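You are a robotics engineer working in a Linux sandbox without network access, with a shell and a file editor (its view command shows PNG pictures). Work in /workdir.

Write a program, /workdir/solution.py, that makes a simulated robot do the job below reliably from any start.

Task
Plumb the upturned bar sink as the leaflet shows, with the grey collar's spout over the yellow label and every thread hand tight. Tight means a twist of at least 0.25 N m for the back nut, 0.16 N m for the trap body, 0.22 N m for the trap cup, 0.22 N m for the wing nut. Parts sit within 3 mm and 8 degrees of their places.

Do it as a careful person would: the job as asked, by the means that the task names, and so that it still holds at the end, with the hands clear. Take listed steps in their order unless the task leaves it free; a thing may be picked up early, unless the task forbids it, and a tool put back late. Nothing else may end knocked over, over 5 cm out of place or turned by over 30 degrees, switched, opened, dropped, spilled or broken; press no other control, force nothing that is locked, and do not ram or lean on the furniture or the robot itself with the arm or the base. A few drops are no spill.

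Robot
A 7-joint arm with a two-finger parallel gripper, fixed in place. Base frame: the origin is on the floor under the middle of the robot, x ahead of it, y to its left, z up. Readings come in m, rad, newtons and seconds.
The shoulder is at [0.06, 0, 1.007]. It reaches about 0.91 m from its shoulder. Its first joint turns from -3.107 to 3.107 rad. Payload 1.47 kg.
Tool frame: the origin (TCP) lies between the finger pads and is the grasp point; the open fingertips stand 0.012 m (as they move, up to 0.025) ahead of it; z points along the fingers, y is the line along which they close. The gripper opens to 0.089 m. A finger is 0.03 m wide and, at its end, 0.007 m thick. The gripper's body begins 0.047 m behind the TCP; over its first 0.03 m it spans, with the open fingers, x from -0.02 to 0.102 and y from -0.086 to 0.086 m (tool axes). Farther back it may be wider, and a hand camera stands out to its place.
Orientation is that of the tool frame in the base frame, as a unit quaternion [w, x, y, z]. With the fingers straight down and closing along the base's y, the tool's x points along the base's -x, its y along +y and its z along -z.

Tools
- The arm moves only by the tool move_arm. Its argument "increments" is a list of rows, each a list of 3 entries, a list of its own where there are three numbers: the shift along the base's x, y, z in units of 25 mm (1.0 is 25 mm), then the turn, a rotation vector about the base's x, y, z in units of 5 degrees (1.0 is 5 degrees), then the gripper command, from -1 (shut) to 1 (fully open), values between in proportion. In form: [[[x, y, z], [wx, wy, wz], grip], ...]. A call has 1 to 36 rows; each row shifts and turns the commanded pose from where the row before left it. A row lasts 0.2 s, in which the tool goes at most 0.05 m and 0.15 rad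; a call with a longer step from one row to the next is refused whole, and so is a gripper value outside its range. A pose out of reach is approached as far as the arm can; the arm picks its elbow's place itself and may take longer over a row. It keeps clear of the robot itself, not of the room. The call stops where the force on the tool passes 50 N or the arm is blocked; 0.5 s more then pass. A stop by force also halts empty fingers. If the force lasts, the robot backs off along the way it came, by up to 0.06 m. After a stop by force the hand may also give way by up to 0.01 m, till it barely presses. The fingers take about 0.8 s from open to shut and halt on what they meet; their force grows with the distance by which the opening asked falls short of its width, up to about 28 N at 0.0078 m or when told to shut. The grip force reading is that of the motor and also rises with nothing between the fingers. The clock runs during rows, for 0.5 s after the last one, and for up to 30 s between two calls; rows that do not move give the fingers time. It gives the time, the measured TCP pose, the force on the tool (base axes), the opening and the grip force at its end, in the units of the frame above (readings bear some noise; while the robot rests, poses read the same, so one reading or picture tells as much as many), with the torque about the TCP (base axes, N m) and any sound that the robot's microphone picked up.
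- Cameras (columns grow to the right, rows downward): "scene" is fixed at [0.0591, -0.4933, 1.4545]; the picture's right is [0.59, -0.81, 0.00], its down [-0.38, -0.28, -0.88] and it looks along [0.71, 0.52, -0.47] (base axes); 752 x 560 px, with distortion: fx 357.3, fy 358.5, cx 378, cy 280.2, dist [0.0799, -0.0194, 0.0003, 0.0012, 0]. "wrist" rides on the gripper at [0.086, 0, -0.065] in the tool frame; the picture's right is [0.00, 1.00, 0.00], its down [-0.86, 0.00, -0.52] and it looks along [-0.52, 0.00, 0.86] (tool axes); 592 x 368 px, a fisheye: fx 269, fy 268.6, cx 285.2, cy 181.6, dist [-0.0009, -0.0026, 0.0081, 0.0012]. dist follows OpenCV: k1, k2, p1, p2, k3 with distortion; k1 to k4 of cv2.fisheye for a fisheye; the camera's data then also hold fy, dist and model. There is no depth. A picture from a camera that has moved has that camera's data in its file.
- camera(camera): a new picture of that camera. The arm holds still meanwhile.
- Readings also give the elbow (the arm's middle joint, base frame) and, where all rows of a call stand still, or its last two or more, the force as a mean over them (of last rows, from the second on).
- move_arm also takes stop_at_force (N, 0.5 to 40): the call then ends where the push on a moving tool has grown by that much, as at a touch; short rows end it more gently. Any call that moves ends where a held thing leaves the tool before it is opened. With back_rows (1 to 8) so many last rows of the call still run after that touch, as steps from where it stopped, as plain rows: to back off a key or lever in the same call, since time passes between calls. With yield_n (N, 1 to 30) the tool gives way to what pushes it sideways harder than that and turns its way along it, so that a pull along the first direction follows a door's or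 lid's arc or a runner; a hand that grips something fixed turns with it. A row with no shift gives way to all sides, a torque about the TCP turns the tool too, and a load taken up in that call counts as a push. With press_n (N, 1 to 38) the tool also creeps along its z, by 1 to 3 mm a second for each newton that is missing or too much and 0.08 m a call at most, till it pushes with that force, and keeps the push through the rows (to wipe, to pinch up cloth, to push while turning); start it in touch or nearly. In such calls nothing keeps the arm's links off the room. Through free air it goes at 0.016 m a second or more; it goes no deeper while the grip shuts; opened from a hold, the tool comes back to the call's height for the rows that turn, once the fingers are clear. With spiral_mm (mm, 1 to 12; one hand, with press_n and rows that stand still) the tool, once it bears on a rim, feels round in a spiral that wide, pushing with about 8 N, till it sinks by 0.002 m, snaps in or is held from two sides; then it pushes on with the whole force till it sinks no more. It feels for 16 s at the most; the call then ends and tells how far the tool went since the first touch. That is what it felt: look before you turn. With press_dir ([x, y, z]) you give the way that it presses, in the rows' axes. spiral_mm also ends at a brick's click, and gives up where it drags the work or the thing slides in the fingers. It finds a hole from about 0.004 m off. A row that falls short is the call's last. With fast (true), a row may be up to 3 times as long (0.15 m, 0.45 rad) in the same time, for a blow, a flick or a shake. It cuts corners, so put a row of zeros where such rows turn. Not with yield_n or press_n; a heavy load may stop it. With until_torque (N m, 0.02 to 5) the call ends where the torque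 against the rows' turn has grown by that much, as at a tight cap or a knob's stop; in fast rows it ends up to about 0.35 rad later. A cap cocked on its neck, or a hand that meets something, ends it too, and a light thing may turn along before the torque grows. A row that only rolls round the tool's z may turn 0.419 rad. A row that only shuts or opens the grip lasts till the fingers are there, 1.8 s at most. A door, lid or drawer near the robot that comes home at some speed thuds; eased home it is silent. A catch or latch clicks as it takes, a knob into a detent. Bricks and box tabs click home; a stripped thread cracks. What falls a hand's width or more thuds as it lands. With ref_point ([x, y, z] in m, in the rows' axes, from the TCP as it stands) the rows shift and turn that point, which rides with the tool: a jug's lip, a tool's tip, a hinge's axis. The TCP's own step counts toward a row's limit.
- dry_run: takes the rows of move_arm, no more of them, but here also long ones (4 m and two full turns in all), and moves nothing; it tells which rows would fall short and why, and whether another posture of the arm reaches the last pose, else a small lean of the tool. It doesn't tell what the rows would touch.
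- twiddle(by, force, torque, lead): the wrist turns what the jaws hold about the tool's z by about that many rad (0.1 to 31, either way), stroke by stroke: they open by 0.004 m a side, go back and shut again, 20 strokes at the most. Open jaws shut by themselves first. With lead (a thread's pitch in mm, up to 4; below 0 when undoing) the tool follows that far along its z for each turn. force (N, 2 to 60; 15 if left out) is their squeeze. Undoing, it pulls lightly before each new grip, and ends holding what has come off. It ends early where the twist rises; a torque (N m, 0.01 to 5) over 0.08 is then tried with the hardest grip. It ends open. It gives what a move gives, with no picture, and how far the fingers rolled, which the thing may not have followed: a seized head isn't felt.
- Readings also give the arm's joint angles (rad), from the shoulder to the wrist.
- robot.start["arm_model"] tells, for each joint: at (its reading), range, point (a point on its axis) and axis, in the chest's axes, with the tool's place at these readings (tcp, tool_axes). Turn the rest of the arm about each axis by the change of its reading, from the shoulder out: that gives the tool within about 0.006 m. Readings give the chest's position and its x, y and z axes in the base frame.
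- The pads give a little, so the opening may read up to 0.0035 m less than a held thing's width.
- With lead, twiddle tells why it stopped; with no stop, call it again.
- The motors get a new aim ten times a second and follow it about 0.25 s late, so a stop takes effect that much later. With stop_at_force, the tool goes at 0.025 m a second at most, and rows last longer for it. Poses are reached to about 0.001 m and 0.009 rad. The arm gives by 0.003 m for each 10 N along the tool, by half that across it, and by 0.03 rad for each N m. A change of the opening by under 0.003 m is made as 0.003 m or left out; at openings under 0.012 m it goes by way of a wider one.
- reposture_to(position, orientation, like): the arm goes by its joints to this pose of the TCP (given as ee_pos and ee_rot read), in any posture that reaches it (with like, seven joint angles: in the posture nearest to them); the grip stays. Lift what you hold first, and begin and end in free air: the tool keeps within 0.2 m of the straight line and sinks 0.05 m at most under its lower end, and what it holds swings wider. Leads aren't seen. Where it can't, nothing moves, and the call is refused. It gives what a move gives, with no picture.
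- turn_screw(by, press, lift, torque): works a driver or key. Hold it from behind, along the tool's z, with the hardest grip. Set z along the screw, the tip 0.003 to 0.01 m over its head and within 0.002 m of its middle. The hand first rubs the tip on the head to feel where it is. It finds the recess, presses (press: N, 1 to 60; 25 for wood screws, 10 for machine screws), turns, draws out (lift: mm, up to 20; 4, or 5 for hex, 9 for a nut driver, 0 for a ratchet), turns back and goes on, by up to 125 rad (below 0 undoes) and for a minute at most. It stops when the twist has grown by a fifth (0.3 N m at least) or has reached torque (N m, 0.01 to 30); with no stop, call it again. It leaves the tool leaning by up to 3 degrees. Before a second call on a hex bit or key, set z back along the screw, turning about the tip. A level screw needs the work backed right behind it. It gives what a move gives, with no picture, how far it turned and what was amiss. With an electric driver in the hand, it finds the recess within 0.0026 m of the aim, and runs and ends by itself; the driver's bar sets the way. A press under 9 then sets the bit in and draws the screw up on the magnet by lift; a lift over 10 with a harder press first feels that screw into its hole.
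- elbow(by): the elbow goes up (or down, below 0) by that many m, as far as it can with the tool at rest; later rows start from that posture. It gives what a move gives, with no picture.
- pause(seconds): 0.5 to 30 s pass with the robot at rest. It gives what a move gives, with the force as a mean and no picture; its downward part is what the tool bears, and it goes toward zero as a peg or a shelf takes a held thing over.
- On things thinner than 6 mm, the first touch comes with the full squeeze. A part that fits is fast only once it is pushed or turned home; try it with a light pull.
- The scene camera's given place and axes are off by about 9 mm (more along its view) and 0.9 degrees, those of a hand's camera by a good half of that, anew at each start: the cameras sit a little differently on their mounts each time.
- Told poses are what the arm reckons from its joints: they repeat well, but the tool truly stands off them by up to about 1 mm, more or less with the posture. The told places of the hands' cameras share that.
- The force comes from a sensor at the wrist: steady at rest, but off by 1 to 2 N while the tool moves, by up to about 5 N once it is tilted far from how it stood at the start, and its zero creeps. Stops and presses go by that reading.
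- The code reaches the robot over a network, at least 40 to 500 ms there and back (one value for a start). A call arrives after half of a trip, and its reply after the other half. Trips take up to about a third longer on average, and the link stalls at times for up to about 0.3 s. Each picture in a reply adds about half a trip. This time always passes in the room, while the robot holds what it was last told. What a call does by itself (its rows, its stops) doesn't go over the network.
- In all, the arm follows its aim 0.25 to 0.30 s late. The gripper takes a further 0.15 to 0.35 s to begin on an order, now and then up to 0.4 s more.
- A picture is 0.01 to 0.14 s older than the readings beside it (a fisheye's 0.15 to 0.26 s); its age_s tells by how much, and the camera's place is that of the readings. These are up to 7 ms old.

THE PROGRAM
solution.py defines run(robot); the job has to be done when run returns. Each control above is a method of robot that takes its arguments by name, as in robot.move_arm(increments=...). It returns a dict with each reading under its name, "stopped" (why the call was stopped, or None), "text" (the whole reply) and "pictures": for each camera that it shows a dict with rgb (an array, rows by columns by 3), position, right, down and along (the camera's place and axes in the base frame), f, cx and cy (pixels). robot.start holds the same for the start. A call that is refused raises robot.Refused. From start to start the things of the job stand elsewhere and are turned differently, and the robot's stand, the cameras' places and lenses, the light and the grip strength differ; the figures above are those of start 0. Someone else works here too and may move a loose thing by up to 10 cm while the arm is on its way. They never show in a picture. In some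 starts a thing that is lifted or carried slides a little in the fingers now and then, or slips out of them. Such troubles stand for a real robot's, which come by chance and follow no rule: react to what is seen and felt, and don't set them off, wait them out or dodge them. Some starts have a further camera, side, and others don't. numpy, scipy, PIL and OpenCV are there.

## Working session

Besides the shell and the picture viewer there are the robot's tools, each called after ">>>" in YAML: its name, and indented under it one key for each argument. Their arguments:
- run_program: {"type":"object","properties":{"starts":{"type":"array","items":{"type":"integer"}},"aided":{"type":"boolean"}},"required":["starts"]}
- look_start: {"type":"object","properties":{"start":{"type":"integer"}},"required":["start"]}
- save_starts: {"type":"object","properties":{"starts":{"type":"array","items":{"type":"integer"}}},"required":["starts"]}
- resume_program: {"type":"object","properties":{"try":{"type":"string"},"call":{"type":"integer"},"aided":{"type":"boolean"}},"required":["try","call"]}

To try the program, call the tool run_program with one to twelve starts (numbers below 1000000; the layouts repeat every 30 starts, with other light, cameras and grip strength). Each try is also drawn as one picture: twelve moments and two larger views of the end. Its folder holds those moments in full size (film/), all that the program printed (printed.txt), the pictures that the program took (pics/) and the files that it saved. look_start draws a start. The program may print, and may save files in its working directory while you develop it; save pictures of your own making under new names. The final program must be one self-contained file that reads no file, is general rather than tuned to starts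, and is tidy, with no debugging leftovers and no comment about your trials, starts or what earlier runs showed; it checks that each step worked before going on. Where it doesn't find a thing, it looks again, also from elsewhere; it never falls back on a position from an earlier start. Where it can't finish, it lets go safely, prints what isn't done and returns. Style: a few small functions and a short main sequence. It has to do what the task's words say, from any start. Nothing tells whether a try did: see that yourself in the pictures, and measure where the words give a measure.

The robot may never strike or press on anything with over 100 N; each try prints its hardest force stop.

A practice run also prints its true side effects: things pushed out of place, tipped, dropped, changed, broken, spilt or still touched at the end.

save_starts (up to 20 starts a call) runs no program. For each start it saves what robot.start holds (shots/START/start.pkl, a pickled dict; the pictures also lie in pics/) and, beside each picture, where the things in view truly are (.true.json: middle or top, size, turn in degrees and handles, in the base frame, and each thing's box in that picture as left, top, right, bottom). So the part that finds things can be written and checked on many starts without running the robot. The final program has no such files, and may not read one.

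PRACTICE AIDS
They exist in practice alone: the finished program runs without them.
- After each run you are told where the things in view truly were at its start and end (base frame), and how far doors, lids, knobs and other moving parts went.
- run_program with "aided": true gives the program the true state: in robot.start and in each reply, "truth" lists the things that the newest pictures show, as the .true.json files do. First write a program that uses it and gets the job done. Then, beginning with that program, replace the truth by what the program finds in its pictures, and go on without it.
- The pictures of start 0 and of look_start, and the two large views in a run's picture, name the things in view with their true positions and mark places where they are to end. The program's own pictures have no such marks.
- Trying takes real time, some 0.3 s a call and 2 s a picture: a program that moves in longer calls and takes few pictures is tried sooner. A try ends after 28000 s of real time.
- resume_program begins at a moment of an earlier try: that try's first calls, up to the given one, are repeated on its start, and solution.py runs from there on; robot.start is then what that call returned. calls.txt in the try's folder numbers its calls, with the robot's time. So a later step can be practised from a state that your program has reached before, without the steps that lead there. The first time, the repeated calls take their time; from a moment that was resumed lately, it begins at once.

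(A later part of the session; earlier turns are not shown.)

```bash
cd /workdir; cat src/3_* src/4_*
```

```text
# ---------------------------------------------------------------- the arm

WRIST_LIMIT = 2.9       # of the last joint, either way
SQUEEZE = 0.011         # the fingers are told to shut by this much less than a part's width
CROSSING = 0.56         # the wrist keeps within this radius while the arm swings round


def tip(width):
    """How far the fingertips stand ahead of the TCP at an opening."""
    return np.sqrt(0.055 ** 2 - (width / 2 - 0.009) ** 2) - 0.0297


def hand_balls(width, tool):
    """Balls that cover the fingers, the gripper and the camera at a tool pose, each as its middle and radius."""
    finger = [(x, width / 2 + y, z, radius) for x in (-0.011, 0, 0.011) for y, z, radius in (
        (0.004, tip(width) - 0.004, 0.004), (0.006, tip(width) - 0.018, 0.007), (0.013, -0.02, 0.012), (0.029, -0.04, 0.013))]
    body = [(0, 0.035, -0.075, 0.03), (0, 0, -0.13, 0.045), (0.045, 0, -0.1, 0.025), (0.086, 0, -0.085, 0.027)]
    balls = np.vstack([np.array(finger + body) * (1, side, 1, 1) for side in (1, -1)])
    return np.c_[carry(tool, balls[:, :3]), balls[:, 3]]


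class Arm:
    """The robot, with the pose that it was last told (aim) and the one that it reads (pose)."""

    def __init__(self, robot):
        self.robot, start = robot, robot.start
        model, chest = start["arm_model"], frame(start["chest position"])
        chest[:3, :3] = np.transpose(start["chest axes"])
        self.zero, self.limits = np.array(model["at"]), np.array(model["range"]).T
        self.pivots, self.axes = carry(chest, model["point"]), unit(np.array(model["axis"]) @ chest[:3, :3].T)
        self.tool = frame(carry(chest, model["tcp"]))
        self.tool[:3, :3] = chest[:3, :3] @ np.transpose(model["tool_axes"])
        self.width = start["opening"]
        self.read(start)
        self.aim = self.pose

    def read(self, reply):
        w, x, y, z = reply["ee_rot"]
        self.pose = frame(reply["ee_pos"])
        self.pose[:3, :3] = Rotation.from_quat([x, y, z, w]).as_matrix()
        self.joints, self.opening = np.array(reply["joint angles"]), reply["opening"]
        self.twist, self.stopped = reply["torque"][2], reply["stopped"]
        self.holds = reply["grip_force"] > 0.7 and self.opening > 0.002

    def chain(self, joints):
        """The tool's pose, and each joint's pivot and axis."""
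        pose, pivots, axes = np.eye(4), [], []
        turns = Rotation.from_rotvec(self.axes * (joints - self.zero)[:, None]).as_matrix()
        for turn, pivot, axis in zip(turns, self.pivots, self.axes):
            pivots.append(carry(pose, pivot))
            axes.append(pose[:3, :3] @ axis)
            pose = pose @ np.vstack([np.c_[turn, pivot - turn @ pivot], (0, 0, 0, 1)])
        return pose @ self.tool, np.array(pivots), np.array(axes)

    def bearing(self, pos):
        return np.arctan2(*(pos[:2] - self.pivots[0, :2])[::-1])

    def outwards(self, pose, by):
        return frame(by * unit(pose[:2, 3] - self.pivots[0, :2])) @ pose

    def posture(self, goal, joints=None):
        """Joint angles for a pose, near to some others or else with the elbow up, or None."""
        if joints is None:
            bearing = self.bearing(goal[:3, 3])
            side = np.sign(np.sin(np.arctan2(goal[1, 2], goal[0, 2]) - bearing))
            joints = np.array([bearing, 0.3, 0, 1.5, 0, 1, wrap(bearing - heading(goal))] if goal[2, 2] < -0.3 else
                              [bearing - 0.5 * side, 0.6, 0, 2.1, 1.6 * side, 1.6, -2.8 * side])
        for _ in range(40):
            pose, pivots, axes = self.chain(joints)
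            error = between(pose, goal) * (1, 1, 1, 0.3, 0.3, 0.3)
            if norm(error) < 0.0005:
                return joints
            rates = np.r_[np.cross(axes, pose[:3, 3] - pivots).T, 0.3 * axes.T] * (1, 1, 0, 1, 1, 1, 1)
            change = rates.T @ np.linalg.solve(rates @ rates.T + 1e-4 * np.eye(6), error)
            joints = np.clip(joints + change * min(1, 0.4 / abs(change).max()), *self.limits)
        return None

    def reaches(self, goal):
        """Whether a pose can be held with something to spare in the arm's length and in the wrist."""
        postures = (self.posture(self.outwards(goal, by)) for by in (0.008, 0))
        return all(joints is not None and abs(joints[6]) < WRIST_LIMIT + 0.05 and joints[5] > 0.15 for joints in postures)

    def balls(self, goal, width, joints=None):
        """Balls that cover the hand and the forearm at a pose, with the arm in about some posture."""
        pose, pivots, axes = self.chain(self.posture(goal) if joints is None else joints)
        pivots += (goal - pose)[:3, 3]
        spans = (pivots[3:5], pivots[5] + np.outer((-0.05, 0.05), axes[5]), carry(goal, [(0, 0, -0.15), (0, 0, -0.27)]))
        links = np.vstack([np.linspace(*span, 6) for span in spans])
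        return np.vstack([hand_balls(width, goal), np.c_[links, np.full(len(links), 0.045)]])

    def send(self, shift, turn, count, still=0, **options):
        """Shift and turn the aim in some equal rows, then stand still for some. Tells whether the call was stopped."""
        grip = float(np.clip(self.width / 0.0444 - 1, -1, 1))
        row = [(np.divide(shift, count) / 0.025).tolist(), (np.degrees(turn) / count / 5).tolist(), grip]
        self.read(self.robot.move_arm(increments=[row] * count + [[[0, 0, 0], [0, 0, 0], grip]] * still, **options))
        if self.stopped or "press_n" in options:
            self.aim = self.pose
        else:
            self.aim = frame(self.aim[:3, 3]) @ nudge(np.r_[shift, turn]) @ frame(-self.aim[:3, 3]) @ self.aim
        return bool(self.stopped)

    def go(self, goal, width=None, step=0.04, still=0, **options):
        """Move straight to a pose. Tells whether the call was stopped."""
        self.width = self.width if width is None else width
        shift, turn = np.split(between(self.aim, goal), 2)
        count = int(np.clip(np.ceil(max(norm(shift) / step, norm(turn) / 0.13)), 1, 36 - still))
        return self.send(shift, turn, count, still, **options)

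    def move(self, goal, width=None, **options):
        """Move straight through free air, and once more if the hand ends a little off."""
        for _ in range(2):
            stopped = self.go(goal, width, **options)
            miss = norm((goal - self.pose)[:3, 3])
            if miss < 0.0016 and not stopped:
                return
            self.aim = self.pose
            if stopped or miss > 0.012:
                raise Trouble(f"the hand did not get through ({self.stopped})")

    def feel(self, goal, force=4.0, step=0.003):
        """Move slowly until the pose or a touch. Tells whether it touched."""
        return self.go(goal, step=step, stop_at_force=force)

    def grip(self, width):
        self.go(self.aim, width, still=2)

    def clamp(self, width, curved=False):
        """Shut the fingers on a thing. Tells whether something of that width is between them; a curved wall is
        thinner between the corners of leaning fingers."""
        self.grip(max(width - SQUEEZE, 0))
        return self.holds and self.opening < width + 0.005 and (curved or self.opening > width - 0.005)

    def roll(self, angle, rate=0.4, lead=0.0, **options):
        """Turn the upright hand clockwise as seen from above, by rate in each row, sinking by lead for each rad."""
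        self.send((0, 0, -lead * angle), (0, 0, -angle), int(np.clip(np.ceil(abs(angle) / rate), 1, 36)), **options)

    def settle(self, goal, point):
        """Creep until a point that rides with the tool stands where it does at the goal."""
        for _ in range(4):
            error = carry(goal, point) - carry(self.pose, point)
            if norm(error[:2]) < 0.0004:
                break
            self.send(0.6 * error, (0, 0, 0), 1, still=1)
        self.aim = goal

    def way_up(self, pose, height):
        """Poses that lead from a pose up to a height, drawing in as far as the arm's length asks."""
        way = [pose]
        while way[-1][2, 3] < height - 0.001:
            near_limit = self.posture(self.outwards(way[-1], 0.1)) is None
            above = raised(way[-1], min(height - way[-1][2, 3], 0.07 if near_limit else 1))
            way.append(next((p for p in (self.outwards(above, -by) for by in np.arange(0, 0.12, 0.01))
                             if self.posture(self.outwards(p, 0.008)) is not None), above))
        wrist = norm(carry(way[-1], (0, 0, -0.2))[:2] - self.pivots[0, :2])
        return way[1:] + [self.outwards(way[-1], CROSSING - wrist)] * int(wrist > CROSSING + 0.005)

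    def swing(self, goal, joints, splits=2):
        """Go to a pose by the joints, in two halves if the robot finds no way at once."""
        x, y, z, w = Rotation.from_matrix(goal[:3, :3]).as_quat()
        try:
            self.read(self.robot.reposture_to(position=goal[:3, 3].tolist(), orientation=[w, x, y, z], like=joints.tolist()))
        except self.robot.Refused:
            if not splits:
                raise Trouble("the arm finds no way there") from None
            middle = (self.joints + joints) / 2
            half_way = self.chain(middle)[0]
            self.swing(raised(half_way, (goal - half_way)[2, 3]), middle, splits - 1)
            self.swing(goal, joints, splits - 1)
        self.aim = self.pose if self.stopped else goal
        if self.stopped:
            raise Trouble(f"a move was stopped ({self.stopped})")

    def travel(self, goal, height, width=None):
        """Rise to a height, swing over and come down to a pose, ready to stop at a touch."""
        for pose in self.way_up(self.aim, height):
            self.move(pose)
        first, *rest = [goal, *self.way_up(goal, height)][::-1]
        joints = self.posture(first)
        if joints is None:
            raise Trouble("a pose is out of reach")
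        self.swing(first, joints)
        for pose in rest or [goal]:
            self.move(pose, width, stop_at_force=8)

# ---------------------------------------------------------------- what lies where

SURVEY_HEIGHT = 1.04
SURVEY = [(0.45, 0, -0.45), (0.45, 0, 0.25), (0.45, 0, 0.9),            # radius, tilt, bearing
          (0.62, 0.54, 0.95), (0.62, 0.54, 0.48), (0.62, 0.54, 0), (0.62, 0.54, -0.5)]
CALIBRATION = [(0, -0.05, 0, 1.0), (-2, 0, 0.06, 1.0), (-2, 0, 0, 0.95),  # turn, ahead, aside, height
               (0, 0, 0, 0.95), (2, 0, 0, 0.95), (2, 0, -0.06, 1.0)]
AREA = (0.6, 0.1), 0.69
RAMP = 1.5          # rise over run of a carried part's way


class Bench:
    """The things on the table, as the wrist camera last showed them."""

    def __init__(self, arm):
        self.arm, self.mount = arm, np.zeros(6)
        self.poses, self.loose = {}, list(FORMS)
        self.in_vain, self.missed = [], []      # places without the part of this step; places and yaws of failed grips
        self.before, self.after = [], []        # views of the sink from before that part was taken and since it was lost
        self.stack = [(BOWL.boxes, BOWL_TOP), (disc(0.021), ON_TAIL["rim"])]
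        self.top, self.turned = ON_TAIL["rim"], 0.0
        self.views = self.white_point = self.bare = self.held = None

    def cruise(self, hang=0.025):
        """A height of the TCP at which something that hangs from it passes over everything."""
        return self.top + hang + 0.05

    def post(self, step, z):
        return carry(self.poses[SINK], (step.post, 0, z - TABLE))

    def form(self, part):
        """The form in which a part lies there, or None."""
        return next((form for form in FORMS[part] if form in self.poses), None)

    def look(self):
        return View(self.arm.robot.camera(camera="wrist")["pictures"]["wrist"], self.mount)

    def look_round(self, offset=0.0):
        self.views = []
        for radius, tilt, bearing in SURVEY:
            pos = carry(frame(self.arm.pivots[0, :2], bearing + offset), (radius, 0, max(SURVEY_HEIGHT, self.cruise())))
            self.arm.travel(hand(pos, bearing + offset, tilt), pos[2])
            self.views.append(self.look())
        self.white_point, points = table_tone(self.views), grid(*AREA, 0.01, TABLE)
        bare = cv2.erode(likeness(self.views, self.white_point, "table", points), np.ones((11, 11), np.uint8)) > 0.5
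        self.bare = points[bare]

    def look_at_sink(self):
        """Views of the sink from three sides."""
        arm, place, views = self.arm, self.poses[SINK][:3, 3], []
        arm.travel(arm.way_up(hand(place + (0, 0, 0.2), arm.bearing(place) - 2.1), SURVEY_HEIGHT + 0.02)[-1], self.cruise())
        for turn in (-2.1, -2.1, 0):
            views.append(self.look())
            arm.roll(turn)
        return views

    def calibrate(self):
        """Learn how the camera sits on its mount from pictures of the sink."""
        sink, views = self.poses[SINK], []
        for turn, ahead, aside, z in CALIBRATION:
            yaw = self.arm.bearing(sink[:3, 3]) + turn
            self.arm.travel(hand(carry(frame(sink[:2, 3], yaw), (ahead, -aside, z)), yaw), z)
            views.append(self.look())
        marks = np.vstack([TAIL_EDGE, LABEL_EDGE])
        seen = np.concatenate([trace(view, marks, sink, 0.03)[0][:2, 3] for view in views])
        terms = np.vstack([np.c_[np.eye(2), -view.pose[:2, :2]] for view in views])
        sink[:2, 3], self.mount[:2] = np.split(np.linalg.lstsq(terms, seen, rcond=None)[0], 2)
        sink, share = refine(views, marks, sink, PLAN + YAW + MOUNT, (0.006, 0.004, 0.002))
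        if share < 0.65:
            self.mount[:] = 0
            raise Trouble("the sink's edges do not fit the pictures")
        self.poses[SINK] = refine(views, SINK.outline, sink, PLAN + YAW + MOUNT, (0.004, 0.002, 0.0012))[0]
        note("calibrated", SINK, self.poses[SINK], share=share)

    def cue(self, views, shape, on_sink):
        """What tells a shape from its ground: its colour or, for a pale part on the sink, the change that it made there."""
        if on_sink and shape.colour in PALE:
            return partial(novelty, self.before, self.after)
        return partial(likeness, views, self.white_point, shape.colour)

    def search(self, shape, weight, ground=TABLE, area=AREA, cell=0.003, also=None):
        """The best place for a shape in the last look round: its score and pose."""
        points, yaws = grid(*area, cell, ground + shape.origin), shape.yaws(0.05 if cell > 0.004 else 0.1)
        scores = sum(matches(self.cue(self.views, s, ground in (FLANGE, BOWL_TOP)), s, points, yaws) for s in (shape, also) if s)
        return best_match(scores * weight(points), points, yaws)

    def gap(self, shape, points):
        return outside(shape.boxes, carry(inv(self.poses[shape]), points))

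    def find_sink(self):
        score, pose = self.search(SINK, lambda p: 1, cell=0.006, also=LABEL)
        if score < 0.3:
            raise Trouble("the sink is not in sight")
        self.poses[SINK] = refine(self.views, SINK.outline, pose, PLAN + YAW, (0.008, 0.004, 0.002))[0]

    def find_furniture(self):
        """The leaflet, turned so that it leans away along its y, and the seal rest."""
        leaflet = self.search(LEAFLET, lambda p: (self.gap(SINK, p) > 0.01) & (p[..., 0] > 0.6), cell=0.006)[1]
        self.poses[LEAFLET] = leaflet @ frame((), np.pi * (leaflet[0, 1] < 0))
        earlier, self.poses[REST] = self.poses.get(REST), self.search(REST, lambda p: 1)[1]
        if earlier is not None:
            self.turn_rest(heading(earlier))

    def turn_rest(self, rails):
        rest = self.poses[REST]
        self.poses[REST] = rest @ frame((), np.round((rails - heading(rest)) / (np.pi / 2)) * np.pi / 2)

    def grounds(self, form, lost):
        """Where a form may lie, each as a height, an area and a weight for the places in it."""
        def off(boxes, points):
            return outside(boxes, carry(inv(self.poses[SINK]), points))

        yield TABLE, AREA, lambda p: (self.gap(REST, p) > 0) & (self.gap(SINK, p) > 0.008 * (not lost))
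        if lost or form.height < 0.006:
            yield RAILS, (self.poses[REST][:2, 3], 0.18), lambda p: self.gap(REST, p) < 0
        if lost:
            area, stud = (self.poses[SINK][:2, 3], 0.3), [(STUD, 0, 0, 0, 0.028)]
            yield FLANGE, area, lambda p: 0.7 * (self.gap(SINK, p) < 0) * (off(BOWL.boxes, p) > 0.01) * (off(stud, p) > 0)
            marks = disc(0.03) + LABEL.boxes * (form.colour == "brass")
            yield BOWL_TOP, area, lambda p: 0.7 * (off(BOWL.boxes, p) < -0.015) * (off(marks, p) > 0.005)

    def inland(self, points):
        """How far places lie from the edge of the table."""
        sides = ConvexHull(self.bare[:, :2]).equations
        return 0.05 - (points[..., :2] @ sides[:, :2].T + sides[:, 2]).max(-1)

    def free(self, points):
        """Whether places lie over the table, within reach, before the leaflet and away from the parts found so far."""
        behind = carry(inv(self.poses[LEAFLET]), points)
        hidden = (abs(behind[..., 0]) < 0.22) & (behind[..., 1] > 0)
        taken = np.any([self.gap(shape, points) < 0.008 for shape in self.poses if shape not in (SINK, REST)], axis=0)
        return (self.inland(points) > -0.008) & ~hidden & ~taken & (norm(points[..., :2] - self.arm.pivots[0, :2], axis=-1) < 0.9)

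    def find(self, forms, trust, lost=False):
        """Note the likeliest form and place of a part, if there is one."""
        options = [(*self.search(form, lambda p: self.free(p) * trust(p) * weight(p), ground, area), form)
                   for form in forms for ground, area, weight in self.grounds(form, lost)]
        score, pose, form = max(options, key=lambda option: option[0])
        note("survey", form, pose, score=score, form=forms.index(form))
        if score > 0.15 * trust(pose[:3, 3]):
            self.poses[form] = pose

    def find_parts(self, lost):
        """Find the loose parts but a lost one. Those that had a place come first and are rather looked for there."""
        known = {part: (form, self.poses.pop(form)[:3, 3]) for part in self.loose if (form := self.form(part))}
        for part in sorted(self.loose, key=lambda part: part not in known):
            form, place = known.get(part, (FORMS[part][0], 0))
            if part is not lost:
                self.find([form], lambda p: 1 + 0.7 * (norm((p - place)[..., :2], axis=-1) < 0.012))

    def find_lost(self, part):
        """Look for a part in every form and also on top of things, but less where it has been looked for in vain."""
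        self.poses.pop(self.form(part), None)
        self.find(FORMS[part], lambda p: 0.6 ** sum(norm((p - place)[..., :2], axis=-1) < 0.03 for place in self.in_vain), True)
        return self.form(part)

    def survey(self, offset, lost):
        self.look_round(offset)
        self.find_sink()
        if not self.mount.any():
            self.calibrate()
        first = REST not in self.poses
        self.find_furniture()
        self.find_parts(lost)
        self.after = self.look_at_sink() if lost and self.before else []
        if first and all(part in self.poses for part in GASKETS):
            between = self.poses[GASKETS[0]] - self.poses[GASKETS[1]]
            self.turn_rest(np.arctan2(between[1, 3], between[0, 3]))

    def locate(self, part):
        """Look closely at a part under the hand: in which form and where does it lie?"""
        view, thought = self.look(), self.form(part)
        pose = self.poses.pop(thought)
        cue = self.cue([view], part, self.after and self.gap(SINK, pose[:3, 3]) < 0)
        options = [(*recognise(view, cue, form, pose[:2, 3], pose[2, 3] - thought.origin), form) for form in FORMS[part]]
        score, share, pose, form = max(options, key=lambda o: o[0] * o[1] ** 3 * (1.2 if o[3] is thought else 1))
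        note("locate", form, pose, score=score, share=share, slant=np.degrees(slant_of(pose)), form=FORMS[part].index(form), all=[o[:2] for o in options])
        if share < 0.35 or score * share < 0.06:
            raise Trouble("it is not where it was seen")
        self.poses[form] = pose

    def track_sink(self, view, mouth):
        """Follow the sink's small shifts by the mouth that the next part goes on."""
        sink = trace(view, mouth, self.poses[SINK], 0.008)[0]
        sink = refine([view], np.vstack([mouth, LABEL_EDGE]), sink, PLAN + YAW, (0.003, 0.002))[0]
        sink, share = refine([view], mouth, sink, PLAN + YAW, (0.001, 0.001))
        note("track", SINK, sink, share=share)
        if share < 0.25:
            raise Trouble("the sink is not where it was seen")
        self.poses[SINK] = sink

    def obstacles(self, but):
        """Upright prisms, each as a pose, a plan and the height of its top."""
        prisms = [(self.poses[SINK], boxes, top) for boxes, top in self.stack if SINK not in but]
        prisms += [(self.poses[REST], REST_RAILS, RAILS)] * (REST not in but)
        prisms += [(self.poses[LEAFLET], [(0, 0.016 * k, 0.21, 0.012, 0)], TABLE + 0.023 * (k + 1)) for k in range(12)
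                   if LEAFLET not in but]
        return prisms + [(pose, shape.boxes, pose[2, 3] + shape.height) for shape, pose in self.poses.items() if shape not in but]

    def clearance(self, balls, but=(), ground=TABLE):
        """The least gap between some balls and the things that stand higher than a ground; the table counts for all
        but the fingers."""
        over_table = (balls[:, 2] - balls[:, 3] - TABLE)[balls[:, 3] > 0.02]
        gaps = [prism_gap(balls, pose, boxes, top) for pose, boxes, top in self.obstacles(but) if top > ground + 0.002]
        return min(over_table.min(initial=1), *gaps)

    def headroom(self, balls):
        """How far some balls have to rise to pass over the things near them, with a ramp before each."""
        tops = [TABLE]
        for pose, boxes, top in self.obstacles([LEAFLET]):
            side = outside(boxes, carry(inv(pose), balls[:, :3])) - balls[:, 3]
            tops.append(top - RAMP * np.maximum(side - 0.035, 0))
        return max(np.max(top - balls[:, 2] + balls[:, 3]) for top in tops) + 0.022

    def open_places(self):
        """Bare places on the table that the upright hand reaches; first those that are near, roomy and off the edge."""
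        radius = norm(self.bare[:, :2] - self.arm.pivots[0, :2], axis=-1)
        points = self.bare[(radius > 0.36) & (radius < 0.68) & (np.round(100 * self.bare[:, :2]) % 3 == 0).all(1)]
        room = np.min([outside(boxes, carry(inv(pose), points)) for pose, boxes, _ in self.obstacles(())], axis=0)
        worth = np.minimum(room, 0.1) + 0.4 * np.minimum(self.inland(points), 0.2) - 0.2 * norm(points - self.arm.pose[:3, 3], axis=1)
        return [points[i] for i in np.argsort(-worth) if room[i] > 0.055]


def prism_gap(balls, pose, boxes, top):
    side, above = outside(boxes, carry(inv(pose), balls[:, :3])), balls[:, 2] - top
    return np.min(np.where((side > 0) & (above > 0), np.hypot(side, above), np.maximum(side, above)) - balls[:, 3])
```

```bash
cd /workdir; cat src/5_* src/6_*
```

```text
# ---------------------------------------------------------------- picking up and setting down

TILTS = (0, 0.09, 0.17, 0.27, 0.38, 0.5, 0.6, 0.68, 0.76, 0.84)


@dataclass
class Hold:
    """A way to hold a part."""
    part: Part
    inside: np.ndarray          # the part's pose in the tool frame
    width: float                # of what is between the fingers
    opening: float              # with which they come and go
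    final: bool                 # whether the part can go to its place like this
    cost: float

    @property
    def hang(self):
        """How far the fingers or the part reach from the TCP."""
        return max(0.025, norm(self.inside[:3, 3]))

    def corners(self, tool):
        """The corners of the part at a tool pose, as balls of no size."""
        points = [(x + ahead * (half_x + rounding), y + aside * (half_y + rounding), z) for x, y, half_x, half_y, rounding in self.part.boxes
                  for ahead, aside, z in product((-1, 1), (-1, 1), (-self.part.origin, self.part.height))]
        return np.c_[carry(tool @ self.inside, points), np.zeros(len(points))]

    def tool(self, pos, yaw):
        """The tool pose that holds the part level at pos while the hand faces yaw."""
        tool = inv(self.inside)
        facing = tool[:2, 0] + tool[:2, 2]
        return frame(pos, yaw - np.arctan2(facing[1], facing[0])) @ tool


def alike(part, pose, yaw):
    """Of the poses in which a part looks the same, the one that is turned nearest to a yaw."""
    turn = yaw - heading(pose)
    return pose @ frame((), part.period * round(turn / part.period) if part.period else turn)


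def pinch(point, ground, yaw, tilt, roll, width):
    """The tool pose that puts the fingertips at a point, or as near to it as the ground lets them."""
    edge = min(0.015, 0.0025 / max(np.sin(tilt), 0.01))
    lowest = ground + 0.001 + edge * abs(np.sin(tilt))
    return hand((*point[:2], max(point[2], lowest)), yaw, tilt, roll) @ frame((0.015 - edge, 0, -tip(width)))


def directions(bench, part, turn, sunk, on_rails):
    """Yaws of the hand that suit a part, each with how far it is off the best one."""
    pose, rails = bench.poses[part], heading(bench.poses[REST])
    if part.along:
        axis, skews = heading(pose) + turn, (0,) if part.becomes else (0, -0.4, 0.4, -0.8, 0.8)
    elif sunk:
        axis, skews = rails, (0, -0.12, 0.12)
    else:
        yaws = bench.arm.bearing(pose[:3, 3]) + np.arange(-2.8, 2.9, 0.2)
        return [(yaw, 0) for yaw in yaws if not on_rails or abs(np.sin(yaw - rails)) > 0.55]
    return [(axis + flip + skew, abs(skew)) for flip, skew in product((0, np.pi), skews)]


def holds(bench, part, grip, spare):
    """The ways to take a part where it lies, each with its tool pose. If it lies askew, the hand leans with it and
    keeps away from its low side."""
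    (grip_x, turn, width), lying = grip, bench.poses[part]
    level = frame(lying[:3, 3], heading(lying))
    ground, slant = level[2, 3] - part.origin, lying @ inv(level)
    on_rails = abs(ground - RAILS) < 0.001 and slant_of(lying) < 0.001
    sunk = on_rails and part is WASHER and not spare
    rolls = (0, -0.13, 0.13, -0.26, 0.26, -0.45, 0.45) if part.becomes and part.along else (0,)
    for (yaw, skew), tilt, roll, side in product(directions(bench, part, turn, sunk, on_rails), {part.tilt, *TILTS}, rolls, part.sides):
        pose = alike(part, level, yaw)
        across = frame((), yaw)[:3, 1]
        held = width / 2 - np.sqrt(part.bore ** 2 - 0.015 ** 2) if side else width
        opening = 0.05 if skew > 0.2 else held + (0.01 if side else 0.012 if part is WING_NUT else 0.015)
        point = carry(pose, (grip_x, 0, part.tips)) + side * (width - held) / 2 * across
        lowest = ground - 0.008 * sunk + (held / 2 + 0.015) * abs(np.sin(roll))
        if lowest > point[2] + 0.007:
            continue
        tool = pinch(point, lowest, yaw, tilt, roll, held)
        final = (tilt <= 0.17 if part is WASHER else tilt == part.tilt) and skew < 0.2 and bool(side) == part.soft
        final = final and (not part.becomes or not spare and np.cos(yaw - heading(pose)) > 0)
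        uphill = slant[2, :3] @ across
        cost = 2 * (not final) + abs(tilt) * (1 + 4 * part.soft) + skew + abs(roll) + 0.25 * abs(side)
        cost += 0.05 * abs(wrap(yaw - bench.arm.bearing(point))) + 8 * (-side * uphill if side else abs(uphill))
        cost += 0.2 * abs(np.sin(yaw - heading(pose))) * (part is COLLAR)
        cost += 0.5 * sum(norm(point - place) < 0.04 and np.cos(yaw - tried) > 0.8 for place, tried in bench.missed)
        yield Hold(part, inv(tool) @ pose, held, opening, final, cost), slant @ tool


def over_part(hold, tool):
    """The pose from which a part is looked at before it is taken."""
    return raised(tool, hold.part.height - hold.part.tips + 0.045)


def spares_spout(hold):
    """Whether the fingers keep off the spout of a part that has one."""
    tips = np.vstack([hand_balls(width, inv(hold.inside)) for width in (hold.opening, hold.width)])
    has_spout = hold.part in (COLLAR, BODY) or len(hold.part.boxes) > 2
    return not has_spout or prism_gap(tips[tips[:, 3] < 0.005], np.eye(4), hold.part.boxes[-1:], 1) > 0.003


def choose_hold(bench, step, part):
    """The best hold that the arm reaches with room for the hand, and its tool pose."""
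    arm, pose = bench.arm, bench.poses[part]
    ground = pose[2, 3] - part.origin
    but = (part, REST) if part.soft or slant_of(pose) > 0.001 else (part,)
    usual = (part.grip_x, 0, part.width)
    for margin, (spare, grip) in product((0.002, -0.006), enumerate([usual, *(part.spare_grips or [usual])])):
        rooms = [(bench.clearance(hand_balls(hold.opening, tool), but, ground), hold, tool)
                 for hold, tool in holds(bench, part, grip, spare) if spares_spout(hold)]
        for room, hold, tool in sorted(rooms, key=lambda option: option[1].cost - 50 * min(option[0], 0.012)):
            if (room > margin and arm.reaches(tool) and arm.reaches(over_part(hold, tool))
                    and bench.clearance(arm.balls(tool, hold.opening), but, ground) > margin
                    and (part is not step.part or not hold.final or approach(bench, step, hold, 0.05) is not None)):
                return hold, tool
    del bench.poses[part]
    raise Trouble("the hand finds no room to take it")


def hover(bench, step):
    """Choose a hold and look at the part from just above it; choose anew if it lies otherwise than was thought."""
    for _ in range(4):
        hold, tool = choose_hold(bench, step, bench.form(step.part))
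        bench.arm.travel(over_part(hold, tool), bench.cruise(), hold.opening)
        bench.locate(step.part)
        if hold.part in bench.poses:
            thought = tool @ hold.inside
            pose = bench.poses[hold.part] = alike(hold.part, bench.poses[hold.part], heading(thought))
            if norm(between(thought, pose) * (0, 0, 60, 2, 2, 1)) < 0.3:
                return hold, pose @ inv(hold.inside)
    raise Trouble("it cannot be made out")


def pick_up(bench, step):
    arm, (hold, tool) = bench.arm, hover(bench, step)
    part, pose = hold.part, bench.poses.pop(hold.part)
    bench.missed.append((pose[:3, 3], heading(tool)))
    above = raised(tool, part.height - part.tips + 0.012)
    arm.move(above)
    arm.settle(above, hold.inside[:3, 3])
    thin = part.height < 0.006 and carry(inv(hold.inside), (0, 0, tip(hold.width)))[2] > 0
    if arm.feel(raised(tool, -0.003 * thin), 3) and arm.pose[2, 3] > tool[2, 3] + 0.002:
        raise Trouble("the fingers met something on the way down")
    if thin:
        arm.go(raised(arm.pose, 0.001))
    if not arm.clamp(hold.width, curved=hold.width < part.bore):
        raise Trouble("the fingers did not close on it")
    across = hold.inside[1, 3]
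    hold.inside = inv(arm.pose) @ pose
    hold.inside[1, 3] = across
    bench.held = hold
    bench.missed.pop()


def check_hold(bench, view):
    """See where the level part sits in the fingers, as it may have slid down."""
    hold, arm = bench.held, bench.arm
    if not arm.holds:
        raise Trouble("it slipped out of the fingers")
    taken = arm.pose @ hold.inside
    note("hold", hold.part, taken)
    fits = [trace(view, hold.part.outline, raised(taken, -slid), 0.004) for slid in np.arange(-0.002, 0.009, 0.002)]
    pose, share = min(fits, key=lambda fit: norm((fit[0] - taken)[:2, 3]) + 0.3 * abs(fit[0] - taken)[2, 3] - 0.008 * fit[1])
    note("plan", hold.part, pose, share=share, shift=1000 * (inv(arm.pose) @ pose - hold.inside)[:3, 3])
    if share < 0.25:
        raise Trouble("it sits askew in the fingers")
    hold.inside = inv(arm.pose) @ pose


def let_go(bench):
    bench.arm.grip(bench.held.opening)
    bench.held = None


def low_way(bench, goal, bow):
    """Poses and postures that carry the held part to over a goal, no higher than the things near it ask and bowing in
    towards the robot by some way, or None if the arm cannot go like that."""
    arm, hold, way = bench.arm, bench.held, []

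    def balls(pose, joints):
        return np.vstack([arm.balls(pose, hold.width, joints), hold.corners(pose)])

    if arm.posture(goal) is None:
        return None
    shift, turns = (goal - arm.aim)[:3, 3] * (1, 1, 0), arm.posture(goal) - arm.joints
    for share in np.linspace(0, 1, int(max((norm(shift) + 2 * bow) / 0.08, (norm(turns[4:]) + abs(turns[0])) / 0.5)) + 2):
        joints = arm.joints + share * turns
        pose = arm.chain(joints)[0]
        pose[:3, 3] = arm.aim[:3, 3] + share * shift
        pose = arm.outwards(pose, -2 * bow * np.sqrt(share * (1 - share)))
        pose = raised(pose, max(bench.headroom(balls(pose, joints)), (goal - pose)[2, 3] - RAMP * (1 - share) * norm(shift)))
        way.append((pose, arm.posture(pose, joints)))
        if way[-1][1] is None:
            return None
    passing = [joints for start, end in zip(way, way[1:]) for joints in np.linspace(start[1], end[1], 8)]
    return way if all(bench.clearance(balls(arm.chain(joints)[0], joints)) > 0.002 for joints in passing) else None


def bring(bench, *goals):
    """Take the hand to the last of some poses: low if it carries a part, else high and by way of them all."""
    arm, hold = bench.arm, bench.held
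    way = hold and next(filter(None, (low_way(bench, goals[-1], bow) for bow in (0, 0.1, 0.2))), None)
    note("way", SINK, goals[-1], low=[round(p[2, 3], 3) for p, _ in (way or [])], j=arm.joints)
    if way:
        arm.go(way[0][0], step=0.025)
        for pose, joints in way[1:]:
            arm.swing(pose, joints)
        note("way", SINK, goals[-1], j=arm.joints - arm.posture(goals[-1]))
        arm.move(goals[-1], stop_at_force=8)
    else:
        for goal in goals:
            arm.travel(goal, bench.cruise(hold.hang if hold else 0.025))


def parking(bench, hold):
    """An open place with room for hand and wrist: the tool pose that sets the part there, and an upright one high by it."""
    arm, best = bench.arm, (0.008, None)
    for place, turn in product(bench.open_places()[:100], (-1.05, 1.05, -1.57, 1.57)):
        yaw = arm.bearing(place) + turn
        goal = hold.tool(place + (0, 0, hold.part.origin), yaw)
        room = bench.clearance(np.vstack([arm.balls(goal, hold.opening), hold.corners(goal)])) if arm.reaches(goal) else 0
        best = max(best, (room, goal, hand(place + (0, 0, 0.1), yaw)), key=lambda option: option[0])
        if room > 0.02:
            break
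    if best[1] is None:
        raise Trouble("there is no open place for it")
    return best[1], arm.way_up(best[2], bench.cruise(hold.hang))[-1]


def set_aside(bench):
    """Stand the held part on an open place, where the upright hand can take it."""
    arm, hold = bench.arm, bench.held
    if hold.part.becomes and hold.final:
        hold.part, hold.inside, hold.final = hold.part.becomes, hold.inside @ hold.part.laid, False
    goal, upright = parking(bench, hold)
    bring(bench, upright, raised(goal, 0.045))
    arm.feel(raised(goal, -0.006), 3)
    if not arm.holds:
        raise Trouble("it slipped out of the fingers")
    pose = arm.pose @ hold.inside
    let_go(bench)
    bench.poses[hold.part] = frame((*pose[:2, 3], TABLE + hold.part.origin), heading(pose))
    arm.move(raised(arm.aim, 0.03), step=0.01)
    arm.travel(upright, upright[2, 3])


def rake(bench, form, place):
    """Push what lies at a place a little way into the open with the shut fingers, so that it settles where it can be taken."""
    arm, ground, options = bench.arm, place[2] - form.origin, []
    for way, side, (tilt, aside) in product(np.arange(0, 6.2, 0.3), (-1, 1), ((0, 0), (0, 0.012), (0.38, 0.012), (0.38, 0.022), (0.68, 0.022))):
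        path = frame((*place[:2], ground), way)
        points = carry(path, [(x, -side * aside, 0) for x in np.linspace(-form.radius - 0.018, 0.03, 5)])
        tools = [pinch(point, ground + 0.002, way + side * np.pi / 2, tilt, 0, 0) for point in points]
        room = bench.clearance(np.vstack([hand_balls(0, tool) for tool in tools]), (), ground)
        end = carry(path, (0.04 + form.radius, 0, 0))
        worth = min(bench.clearance(np.array([[*end, 0]]), (), ground), 0.05) + min(bench.inland(end), 0.15) - aside
        options += [(worth + 5 * min(room, 0.006), tools[0], tools[-1])] * int(room > 0)
    for _, start, end in sorted(options, key=lambda option: -option[0]):
        if all(arm.reaches(tool) and bench.clearance(arm.balls(tool, 0), (), ground) > 0 for tool in (start, end, raised(start, 0.08))):
            arm.travel(raised(start, 0.08), bench.cruise(), 0)
            if not arm.feel(start, 3):
                arm.feel(end, 5)
            arm.go(frame(-0.1 * (end - start)[:3, 3]) @ raised(arm.aim, 0.01))
            return


def seek(bench, step):
    """Look closely at the likeliest places of a lost part, and rake one that fails twice. Tells whether it was found."""
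    for _ in range(4):
        form = bench.find_lost(step.part)
        if not form:
            break
        place = bench.poses[form][:3, 3]
        try:
            return bool(hover(bench, step))
        except Trouble:
            bench.poses.pop(bench.form(step.part), None)
            bench.in_vain.append(place)
        if any(norm(place - other) < 0.02 for other in bench.in_vain[:-1]):
            note("rake", form, frame(place))
            rake(bench, form, place)
            break
    return False


def fetch(bench, step):
    """Take a step's part in a hold that fits its place, by way of open places if need be."""
    if step.part.colour in PALE and not bench.before:
        bench.before = bench.look_at_sink()
    for _ in range(6):
        pick_up(bench, step)
        if bench.held.final and bench.held.part is step.part:
            return
        set_aside(bench)
    raise Trouble("no hold fits its place")


# ---------------------------------------------------------------- fitting

ATTEMPTS = 8
FIRST_STROKE = 1.2      # turned under a light push, so that a thread catches
FORK = 0.013            # opening of the fingers astride the wing nut's wings
FORK_PLAY = 0.3
HOOK_SLANT = 0.18       # of a rubber ring that is hooked over its post
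PUSHES = [(0, 22), (1.57, 25), (0.8, 30), (-0.8, 38)]      # turn of the hand, force


def facings(bench, step):
    """Yaws in which the hand may work at a step's place, the best first. A part is brought to the tail camera first."""
    sink = bench.poses[SINK]
    if step.part is WING_NUT:
        return heading(sink) + FIRST_STROKE / 2 + np.array([0, np.pi])
    if step.post:
        return heading(sink) + np.array([0, -0.1, 0.1, -0.2, 0.2, -0.3, 0.3, -0.45, 0.45])
    way = (sink - bench.arm.aim)[:3, 3] * bool(bench.held)
    return sorted(bench.arm.bearing(sink[:3, 3]) + np.array([0, 0.6, -0.6, 1.2, -1.2, 1.8, -1.8]), key=lambda yaw: -way @ frame((), yaw)[:3, 0])


def roomiest(bench, step, tools, width, turns=(0,)):
    """Of some poses, the first that the arm reaches with room for the hand and for some turns of the wrist, or None."""
    arm, but = bench.arm, () if step.post else (SINK,)
    tools = [tool for tool in tools if arm.reaches(tool) and max(abs(arm.posture(tool)[6] + turns)) < WRIST_LIMIT + 0.05]
    rooms = [min(bench.clearance(arm.balls(tool, width) + (0, 0, 0.005, 0), but), 0.006) for tool in tools]
    return tools[np.argmax(rooms)] if tools and max(rooms) > -0.002 else None


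def approach(bench, step, hold, spare=0.0):
    """The tool pose at which the held part comes to rest on its place with some turn of the wrist to spare, or None."""
    foot = bench.post(step, step.rests)
    if step.yaw is None:
        tools = [hold.tool(foot, yaw) for yaw in facings(bench, step)]
    else:
        tools = [frame(foot, heading(bench.poses[SINK]) + step.yaw) @ inv(hold.inside)]
    return roomiest(bench, step, tools, hold.opening, (-spare, FIRST_STROKE * bool(step.turn) + spare))


def sight_post(bench, step, tool, mouth):
    """Come to over a tool pose at a step's place and follow the sink by a mouth there. Gives the picture."""
    if step.post and not bench.held:
        bring(bench, raised(tool, bench.cruise(0) - tool[2, 3]))
        bench.track_sink(bench.look(), mouth)
        bench.arm.move(tool, stop_at_force=8)
    else:
        bring(bench, tool if step.post else tool @ frame((-0.05, 0, 0)))
    view = bench.look()
    bench.track_sink(view, mouth)
    return view


def line_up(bench, step):
    """Carry the held part to just over its place. Gives the pose at which it will rest."""
    arm, hold = bench.arm, bench.held
    goal = approach(bench, step, hold)
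    if goal is None:
        raise Trouble("the hand finds no room at its place")
    check_hold(bench, sight_post(bench, step, raised(goal, step.rim - step.rests + 0.045), step.mouth))
    if step.yaw is None:
        goal = hold.tool(bench.post(step, step.rests), heading(goal))
    else:
        goal = frame(bench.post(step, step.rests), heading(bench.poses[SINK]) + step.yaw) @ inv(hold.inside)
    if step.part.soft:
        goal = hooked(goal, hold)
    arm.move(raised(goal, step.rim - step.rests + 0.025), step=0.015)
    above = raised(goal, step.rim - step.rests + 0.007 + 0.005 * step.part.soft)
    arm.move(above, step=0.01, stop_at_force=5)
    arm.settle(above, hold.inside[:3, 3])
    return goal


def lower(bench, step, goal):
    """Let a rigid part down over its post, feeling for the way if it catches."""
    arm, hold = bench.arm, bench.held

    def high():
        return (arm.pose @ hold.inside)[2, 3] > step.rests + 0.002

    arm.feel(goal, step=0.002)
    if high():
        arm.send((0, 0, 0), (0, 0, 0), 8, press_n=4)
    if high() and (arm.pose @ hold.inside)[2, 3] > step.rim - 0.004:
        arm.send((0, 0, 0), (0, 0, 0), 3, press_n=8, spiral_mm=3)
    if high():
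        arm.feel(raised(arm.pose, goal[2, 3] - arm.pose[2, 3] - 0.003), 10, step=0.002)
    if high():
        raise Trouble("it does not go down over its place")
    felt = (arm.pose @ hold.inside)[:2, 3] - bench.post(step, 0)[:2]
    bench.poses[SINK] = frame(felt) @ bench.poses[SINK]


def hooked(tool, hold):
    """The tool pose that slants a ring about its middle, its free side low and a little beyond the post."""
    side = np.sign(hold.inside[1, 3])
    middle = frame(hold.inside[:3, 3])
    return tool @ middle @ frame((0, 0.002 * side, 0), 0, 0, HOOK_SLANT * side) @ inv(middle)


def hook_on(bench, step, goal):
    """Lower a slanted rubber ring till the finger in it is on the rim, and draw its free side against the post."""
    arm, hold = bench.arm, bench.held
    back = unit((goal[:3, 3] - carry(goal, hold.inside[:3, 3] * (0, 1, 0))) * (1, 1, 0))
    arm.feel(raised(goal, -0.005), 3, step=0.002)
    note("hook", step.part, arm.pose @ hold.inside)
    if (arm.pose @ hold.inside)[2, 3] > step.rim + 0.002:
        raise Trouble("it does not go over its post")
    arm.go(frame(0.003 * back) @ raised(goal, (arm.pose - goal)[2, 3]), step=0.001)
    arm.feel(raised(arm.aim, -0.003), 3, step=0.002)
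    note("hook", step.part, arm.pose @ hold.inside)


def put_on(bench, step):
    """Bring a step's part onto its post, start its thread if it has one, and let go."""
    arm = bench.arm
    fetch(bench, step)
    goal = line_up(bench, step)
    (hook_on if step.part.soft else lower)(bench, step, goal)
    if step.turn:
        foot = carry(arm.pose, bench.held.inside[:3, 3]) - arm.pose[:3, 3]
        arm.roll(FIRST_STROKE, 0.12, press_n=4, until_torque=0.15, ref_point=foot.tolist())
    bench.turned = FIRST_STROKE
    let_go(bench)


def foot_height(bench, step):
    """How far down its thread a part has come."""
    return step.rests + (step.seat - step.rests) * min(bench.turned / step.turn, 1) if step.turn else step.seat


def look_again(bench, step):
    """Follow the sink with the part on its post. Gives the picture."""
    arm, part, foot = bench.arm, step.part, foot_height(bench, step)
    top = max(step.rim + 0.005, foot + part.height)
    tool = roomiest(bench, step, [hand(bench.post(step, top + 0.065), yaw) for yaw in facings(bench, step)], arm.width)
    if tool is None:
        raise Trouble("the hand finds no room at its place")
    mouth = step.mouth if part.crown is None else placed(part.crown, frame((0, 0, foot - TABLE)))
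    return sight_post(bench, step, tool, mouth)


def aim_spout(bench, step):
    """Look where the collar's spout points, and turn the collar till it is over the label."""
    arm, part, yaw = bench.arm, step.part, heading(bench.poses[SINK]) + step.yaw
    grip = hand(bench.post(step, step.seat + part.tips + tip(part.width)), yaw)
    for _ in range(4):
        arm.travel(raised(grip, 0.08), bench.cruise(), part.width + 0.015)
        pose, share = trace(bench.look(), part.outline, frame(bench.post(step, step.seat), yaw), 0.003, np.arange(-0.5, 0.5, 0.03))
        off = wrap(heading(pose) - yaw)
        note("spout", part, pose, share=share, off=np.degrees(off))
        if arm.feel(grip @ frame((), -off)) or not arm.clamp(part.width) or share < 0.25:
            raise Trouble("it is not on its seat")
        arm.roll(off, 0.05)
        arm.grip(part.width + 0.015)
        if abs(off) < 0.05:
            return
    raise Trouble("its spout does not come over the label")


def push_home(bench, step):
    """Push a part down with the fingertips until it is felt on its seat, harder and from other sides if it sticks."""
    arm, part, facing = bench.arm, step.part, heading(bench.arm.aim)
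    top = step.seat + part.height
    for turn, force in PUSHES:
        sides = [hand(bench.post(step, top + tip(step.push)), facing + turn * part.soft - flip) for flip in (0, np.pi)]
        goal = roomiest(bench, step, sorted(sides, key=lambda side: abs(wrap(heading(side) - facing))), step.push)
        if goal is None:
            continue
        clear = raised(goal, max(step.rim - top, 0) + 0.015)
        arm.roll(arm.posture(goal)[6] - arm.joints[6])
        arm.move(clear, step.push, still=2)
        arm.settle(clear, (0, 0, 0))
        arm.feel(raised(goal, -0.0004 * force - 0.002), force)
        over = arm.pose[2, 3] - tip(arm.opening) - top
        note("push", part, arm.pose, over=1000 * over)
        if arm.go(clear, step.push + 0.012, step=0.015):
            arm.move(clear, step=0.015)
        if abs(over) < 0.0022:
            return
        if over < 0:
            raise Trouble("it is not on its post")
    raise Trouble("it does not go down to its seat")


def stroke(arm, step, free_run, zero):
    """Turn on to the wrist's limit: briskly for a free run, then slowly, and in small steps once the twist rises.
    Tells whether the thread is tight."""
    lead, small_steps = (step.rests - step.seat) / step.turn, 0
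    if free_run > 0.2:
        arm.roll(min(free_run, WRIST_LIMIT - arm.joints[6]), 0.25, lead, until_torque=0.15)
    for _ in range(60):
        if arm.twist - zero >= step.twist:
            return True
        room = WRIST_LIMIT - arm.joints[6]
        if room < 0.05:
            break
        small_steps = 6 if arm.stopped or arm.twist - zero > 0.09 else small_steps - 1
        if small_steps > 0:
            arm.roll(0.03, still=2)
        else:
            arm.roll(min(room, 2.3), 0.065, lead, until_torque=0.08)
    return False


def grip_again(bench, step, foot):
    """Turn the open hand back and grip a round part anew. Gives the twist that the open hand reads."""
    arm, part = bench.arm, step.part
    arm.grip(part.width + 0.013)
    arm.roll(-WRIST_LIMIT - arm.joints[6])
    goal = hand(bench.post(step, foot + part.tips + tip(part.width)), heading(arm.aim))
    arm.move(raised(goal, max((arm.aim - goal)[2, 3], 0)))
    arm.move(goal, stop_at_force=6)
    arm.settle(goal, (0, 0, 0))
    zero = arm.twist
    if not arm.clamp(part.width):
        raise Trouble("it is not on its place")
    return zero


def fork_again(bench, step, foot, wings):
    """Lift the fingers off the wing nut, turn back and set them astride its wings, which lie about along the yaw wings."""
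    arm, low = bench.arm, bench.post(step, foot + 0.0125 + tip(FORK))
    arm.move(raised(arm.aim, max(low[2] + 0.013 - arm.aim[2, 3], 0)))
    start = (arm.joints[6] + wrap(heading(arm.pose) - wings) + WRIST_LIMIT) % np.pi - WRIST_LIMIT
    arm.roll(start - arm.joints[6])
    for yaw in heading(arm.aim) - np.array([0, 0.3, 0.6, -0.3, -0.6]):
        arm.move(raised(hand(low, yaw), 0.013), FORK, still=2, stop_at_force=8)
        zero = arm.twist
        if not arm.feel(hand(low, yaw)) or arm.pose[2, 3] < low[2] + 0.002:
            return zero
    raise Trouble("the fingers do not go astride its wings")


def tighten(bench, step, view):
    """Screw a part down stroke by stroke until the wrist feels the twist asked."""
    arm, part, play = bench.arm, step.part, FORK_PLAY * (step.part is WING_NUT)
    if play:
        seen, share = trace(view, part.outline, frame(bench.post(step, foot_height(bench, step))), 0.003, part.yaws(0.1))
        note("wings", part, seen, share=share)
        wings = heading(seen)
    limit, tight = max(bench.turned, step.turn) + 10, False
    while not tight and bench.turned < limit:
        foot = foot_height(bench, step)
        zero = fork_again(bench, step, foot, wings) if play else grip_again(bench, step, foot)
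        start = arm.joints[6]
        tight = stroke(arm, step, step.turn - bench.turned - 2, zero)
        bench.turned += arm.joints[6] - start - play
        wings = heading(arm.pose) + play
        note("stroke", step.part, arm.pose, turned=bench.turned, twist=arm.twist - zero)
    if play:
        arm.roll(-play)
    else:
        arm.grip(part.width + 0.013)
    if not tight or bench.turned < 0.75 * step.turn:
        raise Trouble("its thread does not run to a tight seat")


def finish(bench, step):
    """Bring a part that is on its post to its seat."""
    bench.top = max(bench.top, step.rests + step.part.height)
    view = look_again(bench, step)
    if step.part is COLLAR:
        aim_spout(bench, step)
    if step.push:
        push_home(bench, step)
    if step.turn:
        tighten(bench, step, view)


def free_hand(bench):
    arm = bench.arm
    arm.aim = arm.pose
    if bench.held and arm.holds:
        set_aside(bench)
    elif arm.holds:
        arm.grip(arm.opening + 0.012)
    bench.held = None


def fit(bench, step):
    """Do a step. After any trouble, look at the whole table again. A part that was let go on its post is twice taken
    to be there, and so is one that lies nowhere else."""
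    bench.turned, bench.in_vain, bench.missed, bench.before, bench.after, on_post = 0.0, [], [], [], [], 0
    for attempt in range(ATTEMPTS):
        try:
            if attempt or not bench.form(step.part):
                free_hand(bench)
                bench.survey((0, 0.12, -0.12)[attempt % 3], step.part if attempt and not bench.form(step.part) else None)
            if not on_post and (bench.form(step.part) or seek(bench, step)):
                put_on(bench, step)
                on_post = 2
            finish(bench, step)
        except (Trouble, bench.arm.robot.Refused) as trouble:
            print(f"{step.part.name}: {trouble}")
            on_post = max(on_post - 1, 0)
        else:
            bench.loose.remove(step.part)
            bench.stack.append(([(step.post, 0, 0, 0, step.part.radius)], step.seat + step.part.height))
            note("fitted", step.part, None)
            return True
    return False


def withdraw(bench):
    """Put down whatever is still held, and lift the hand clear."""
    arm = bench.arm
    try:
        free_hand(bench)
    except (Trouble, arm.robot.Refused):
        arm.feel(raised(arm.pose, TABLE - arm.pose[2, 3]), 3, step=0.02)
        arm.grip(arm.opening + 0.012)
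    for pose in arm.way_up(arm.pose, bench.cruise(0.06)):
        arm.go(pose)


def run(robot):
    bench, to_do = Bench(Arm(robot)), list(STEPS)
    while to_do and fit(bench, to_do[0]):
        to_do.pop(0)
    withdraw(bench)
    print(f"Not done: {', '.join(step.part.name for step in to_do)}" if to_do else "All parts are fitted.")
```

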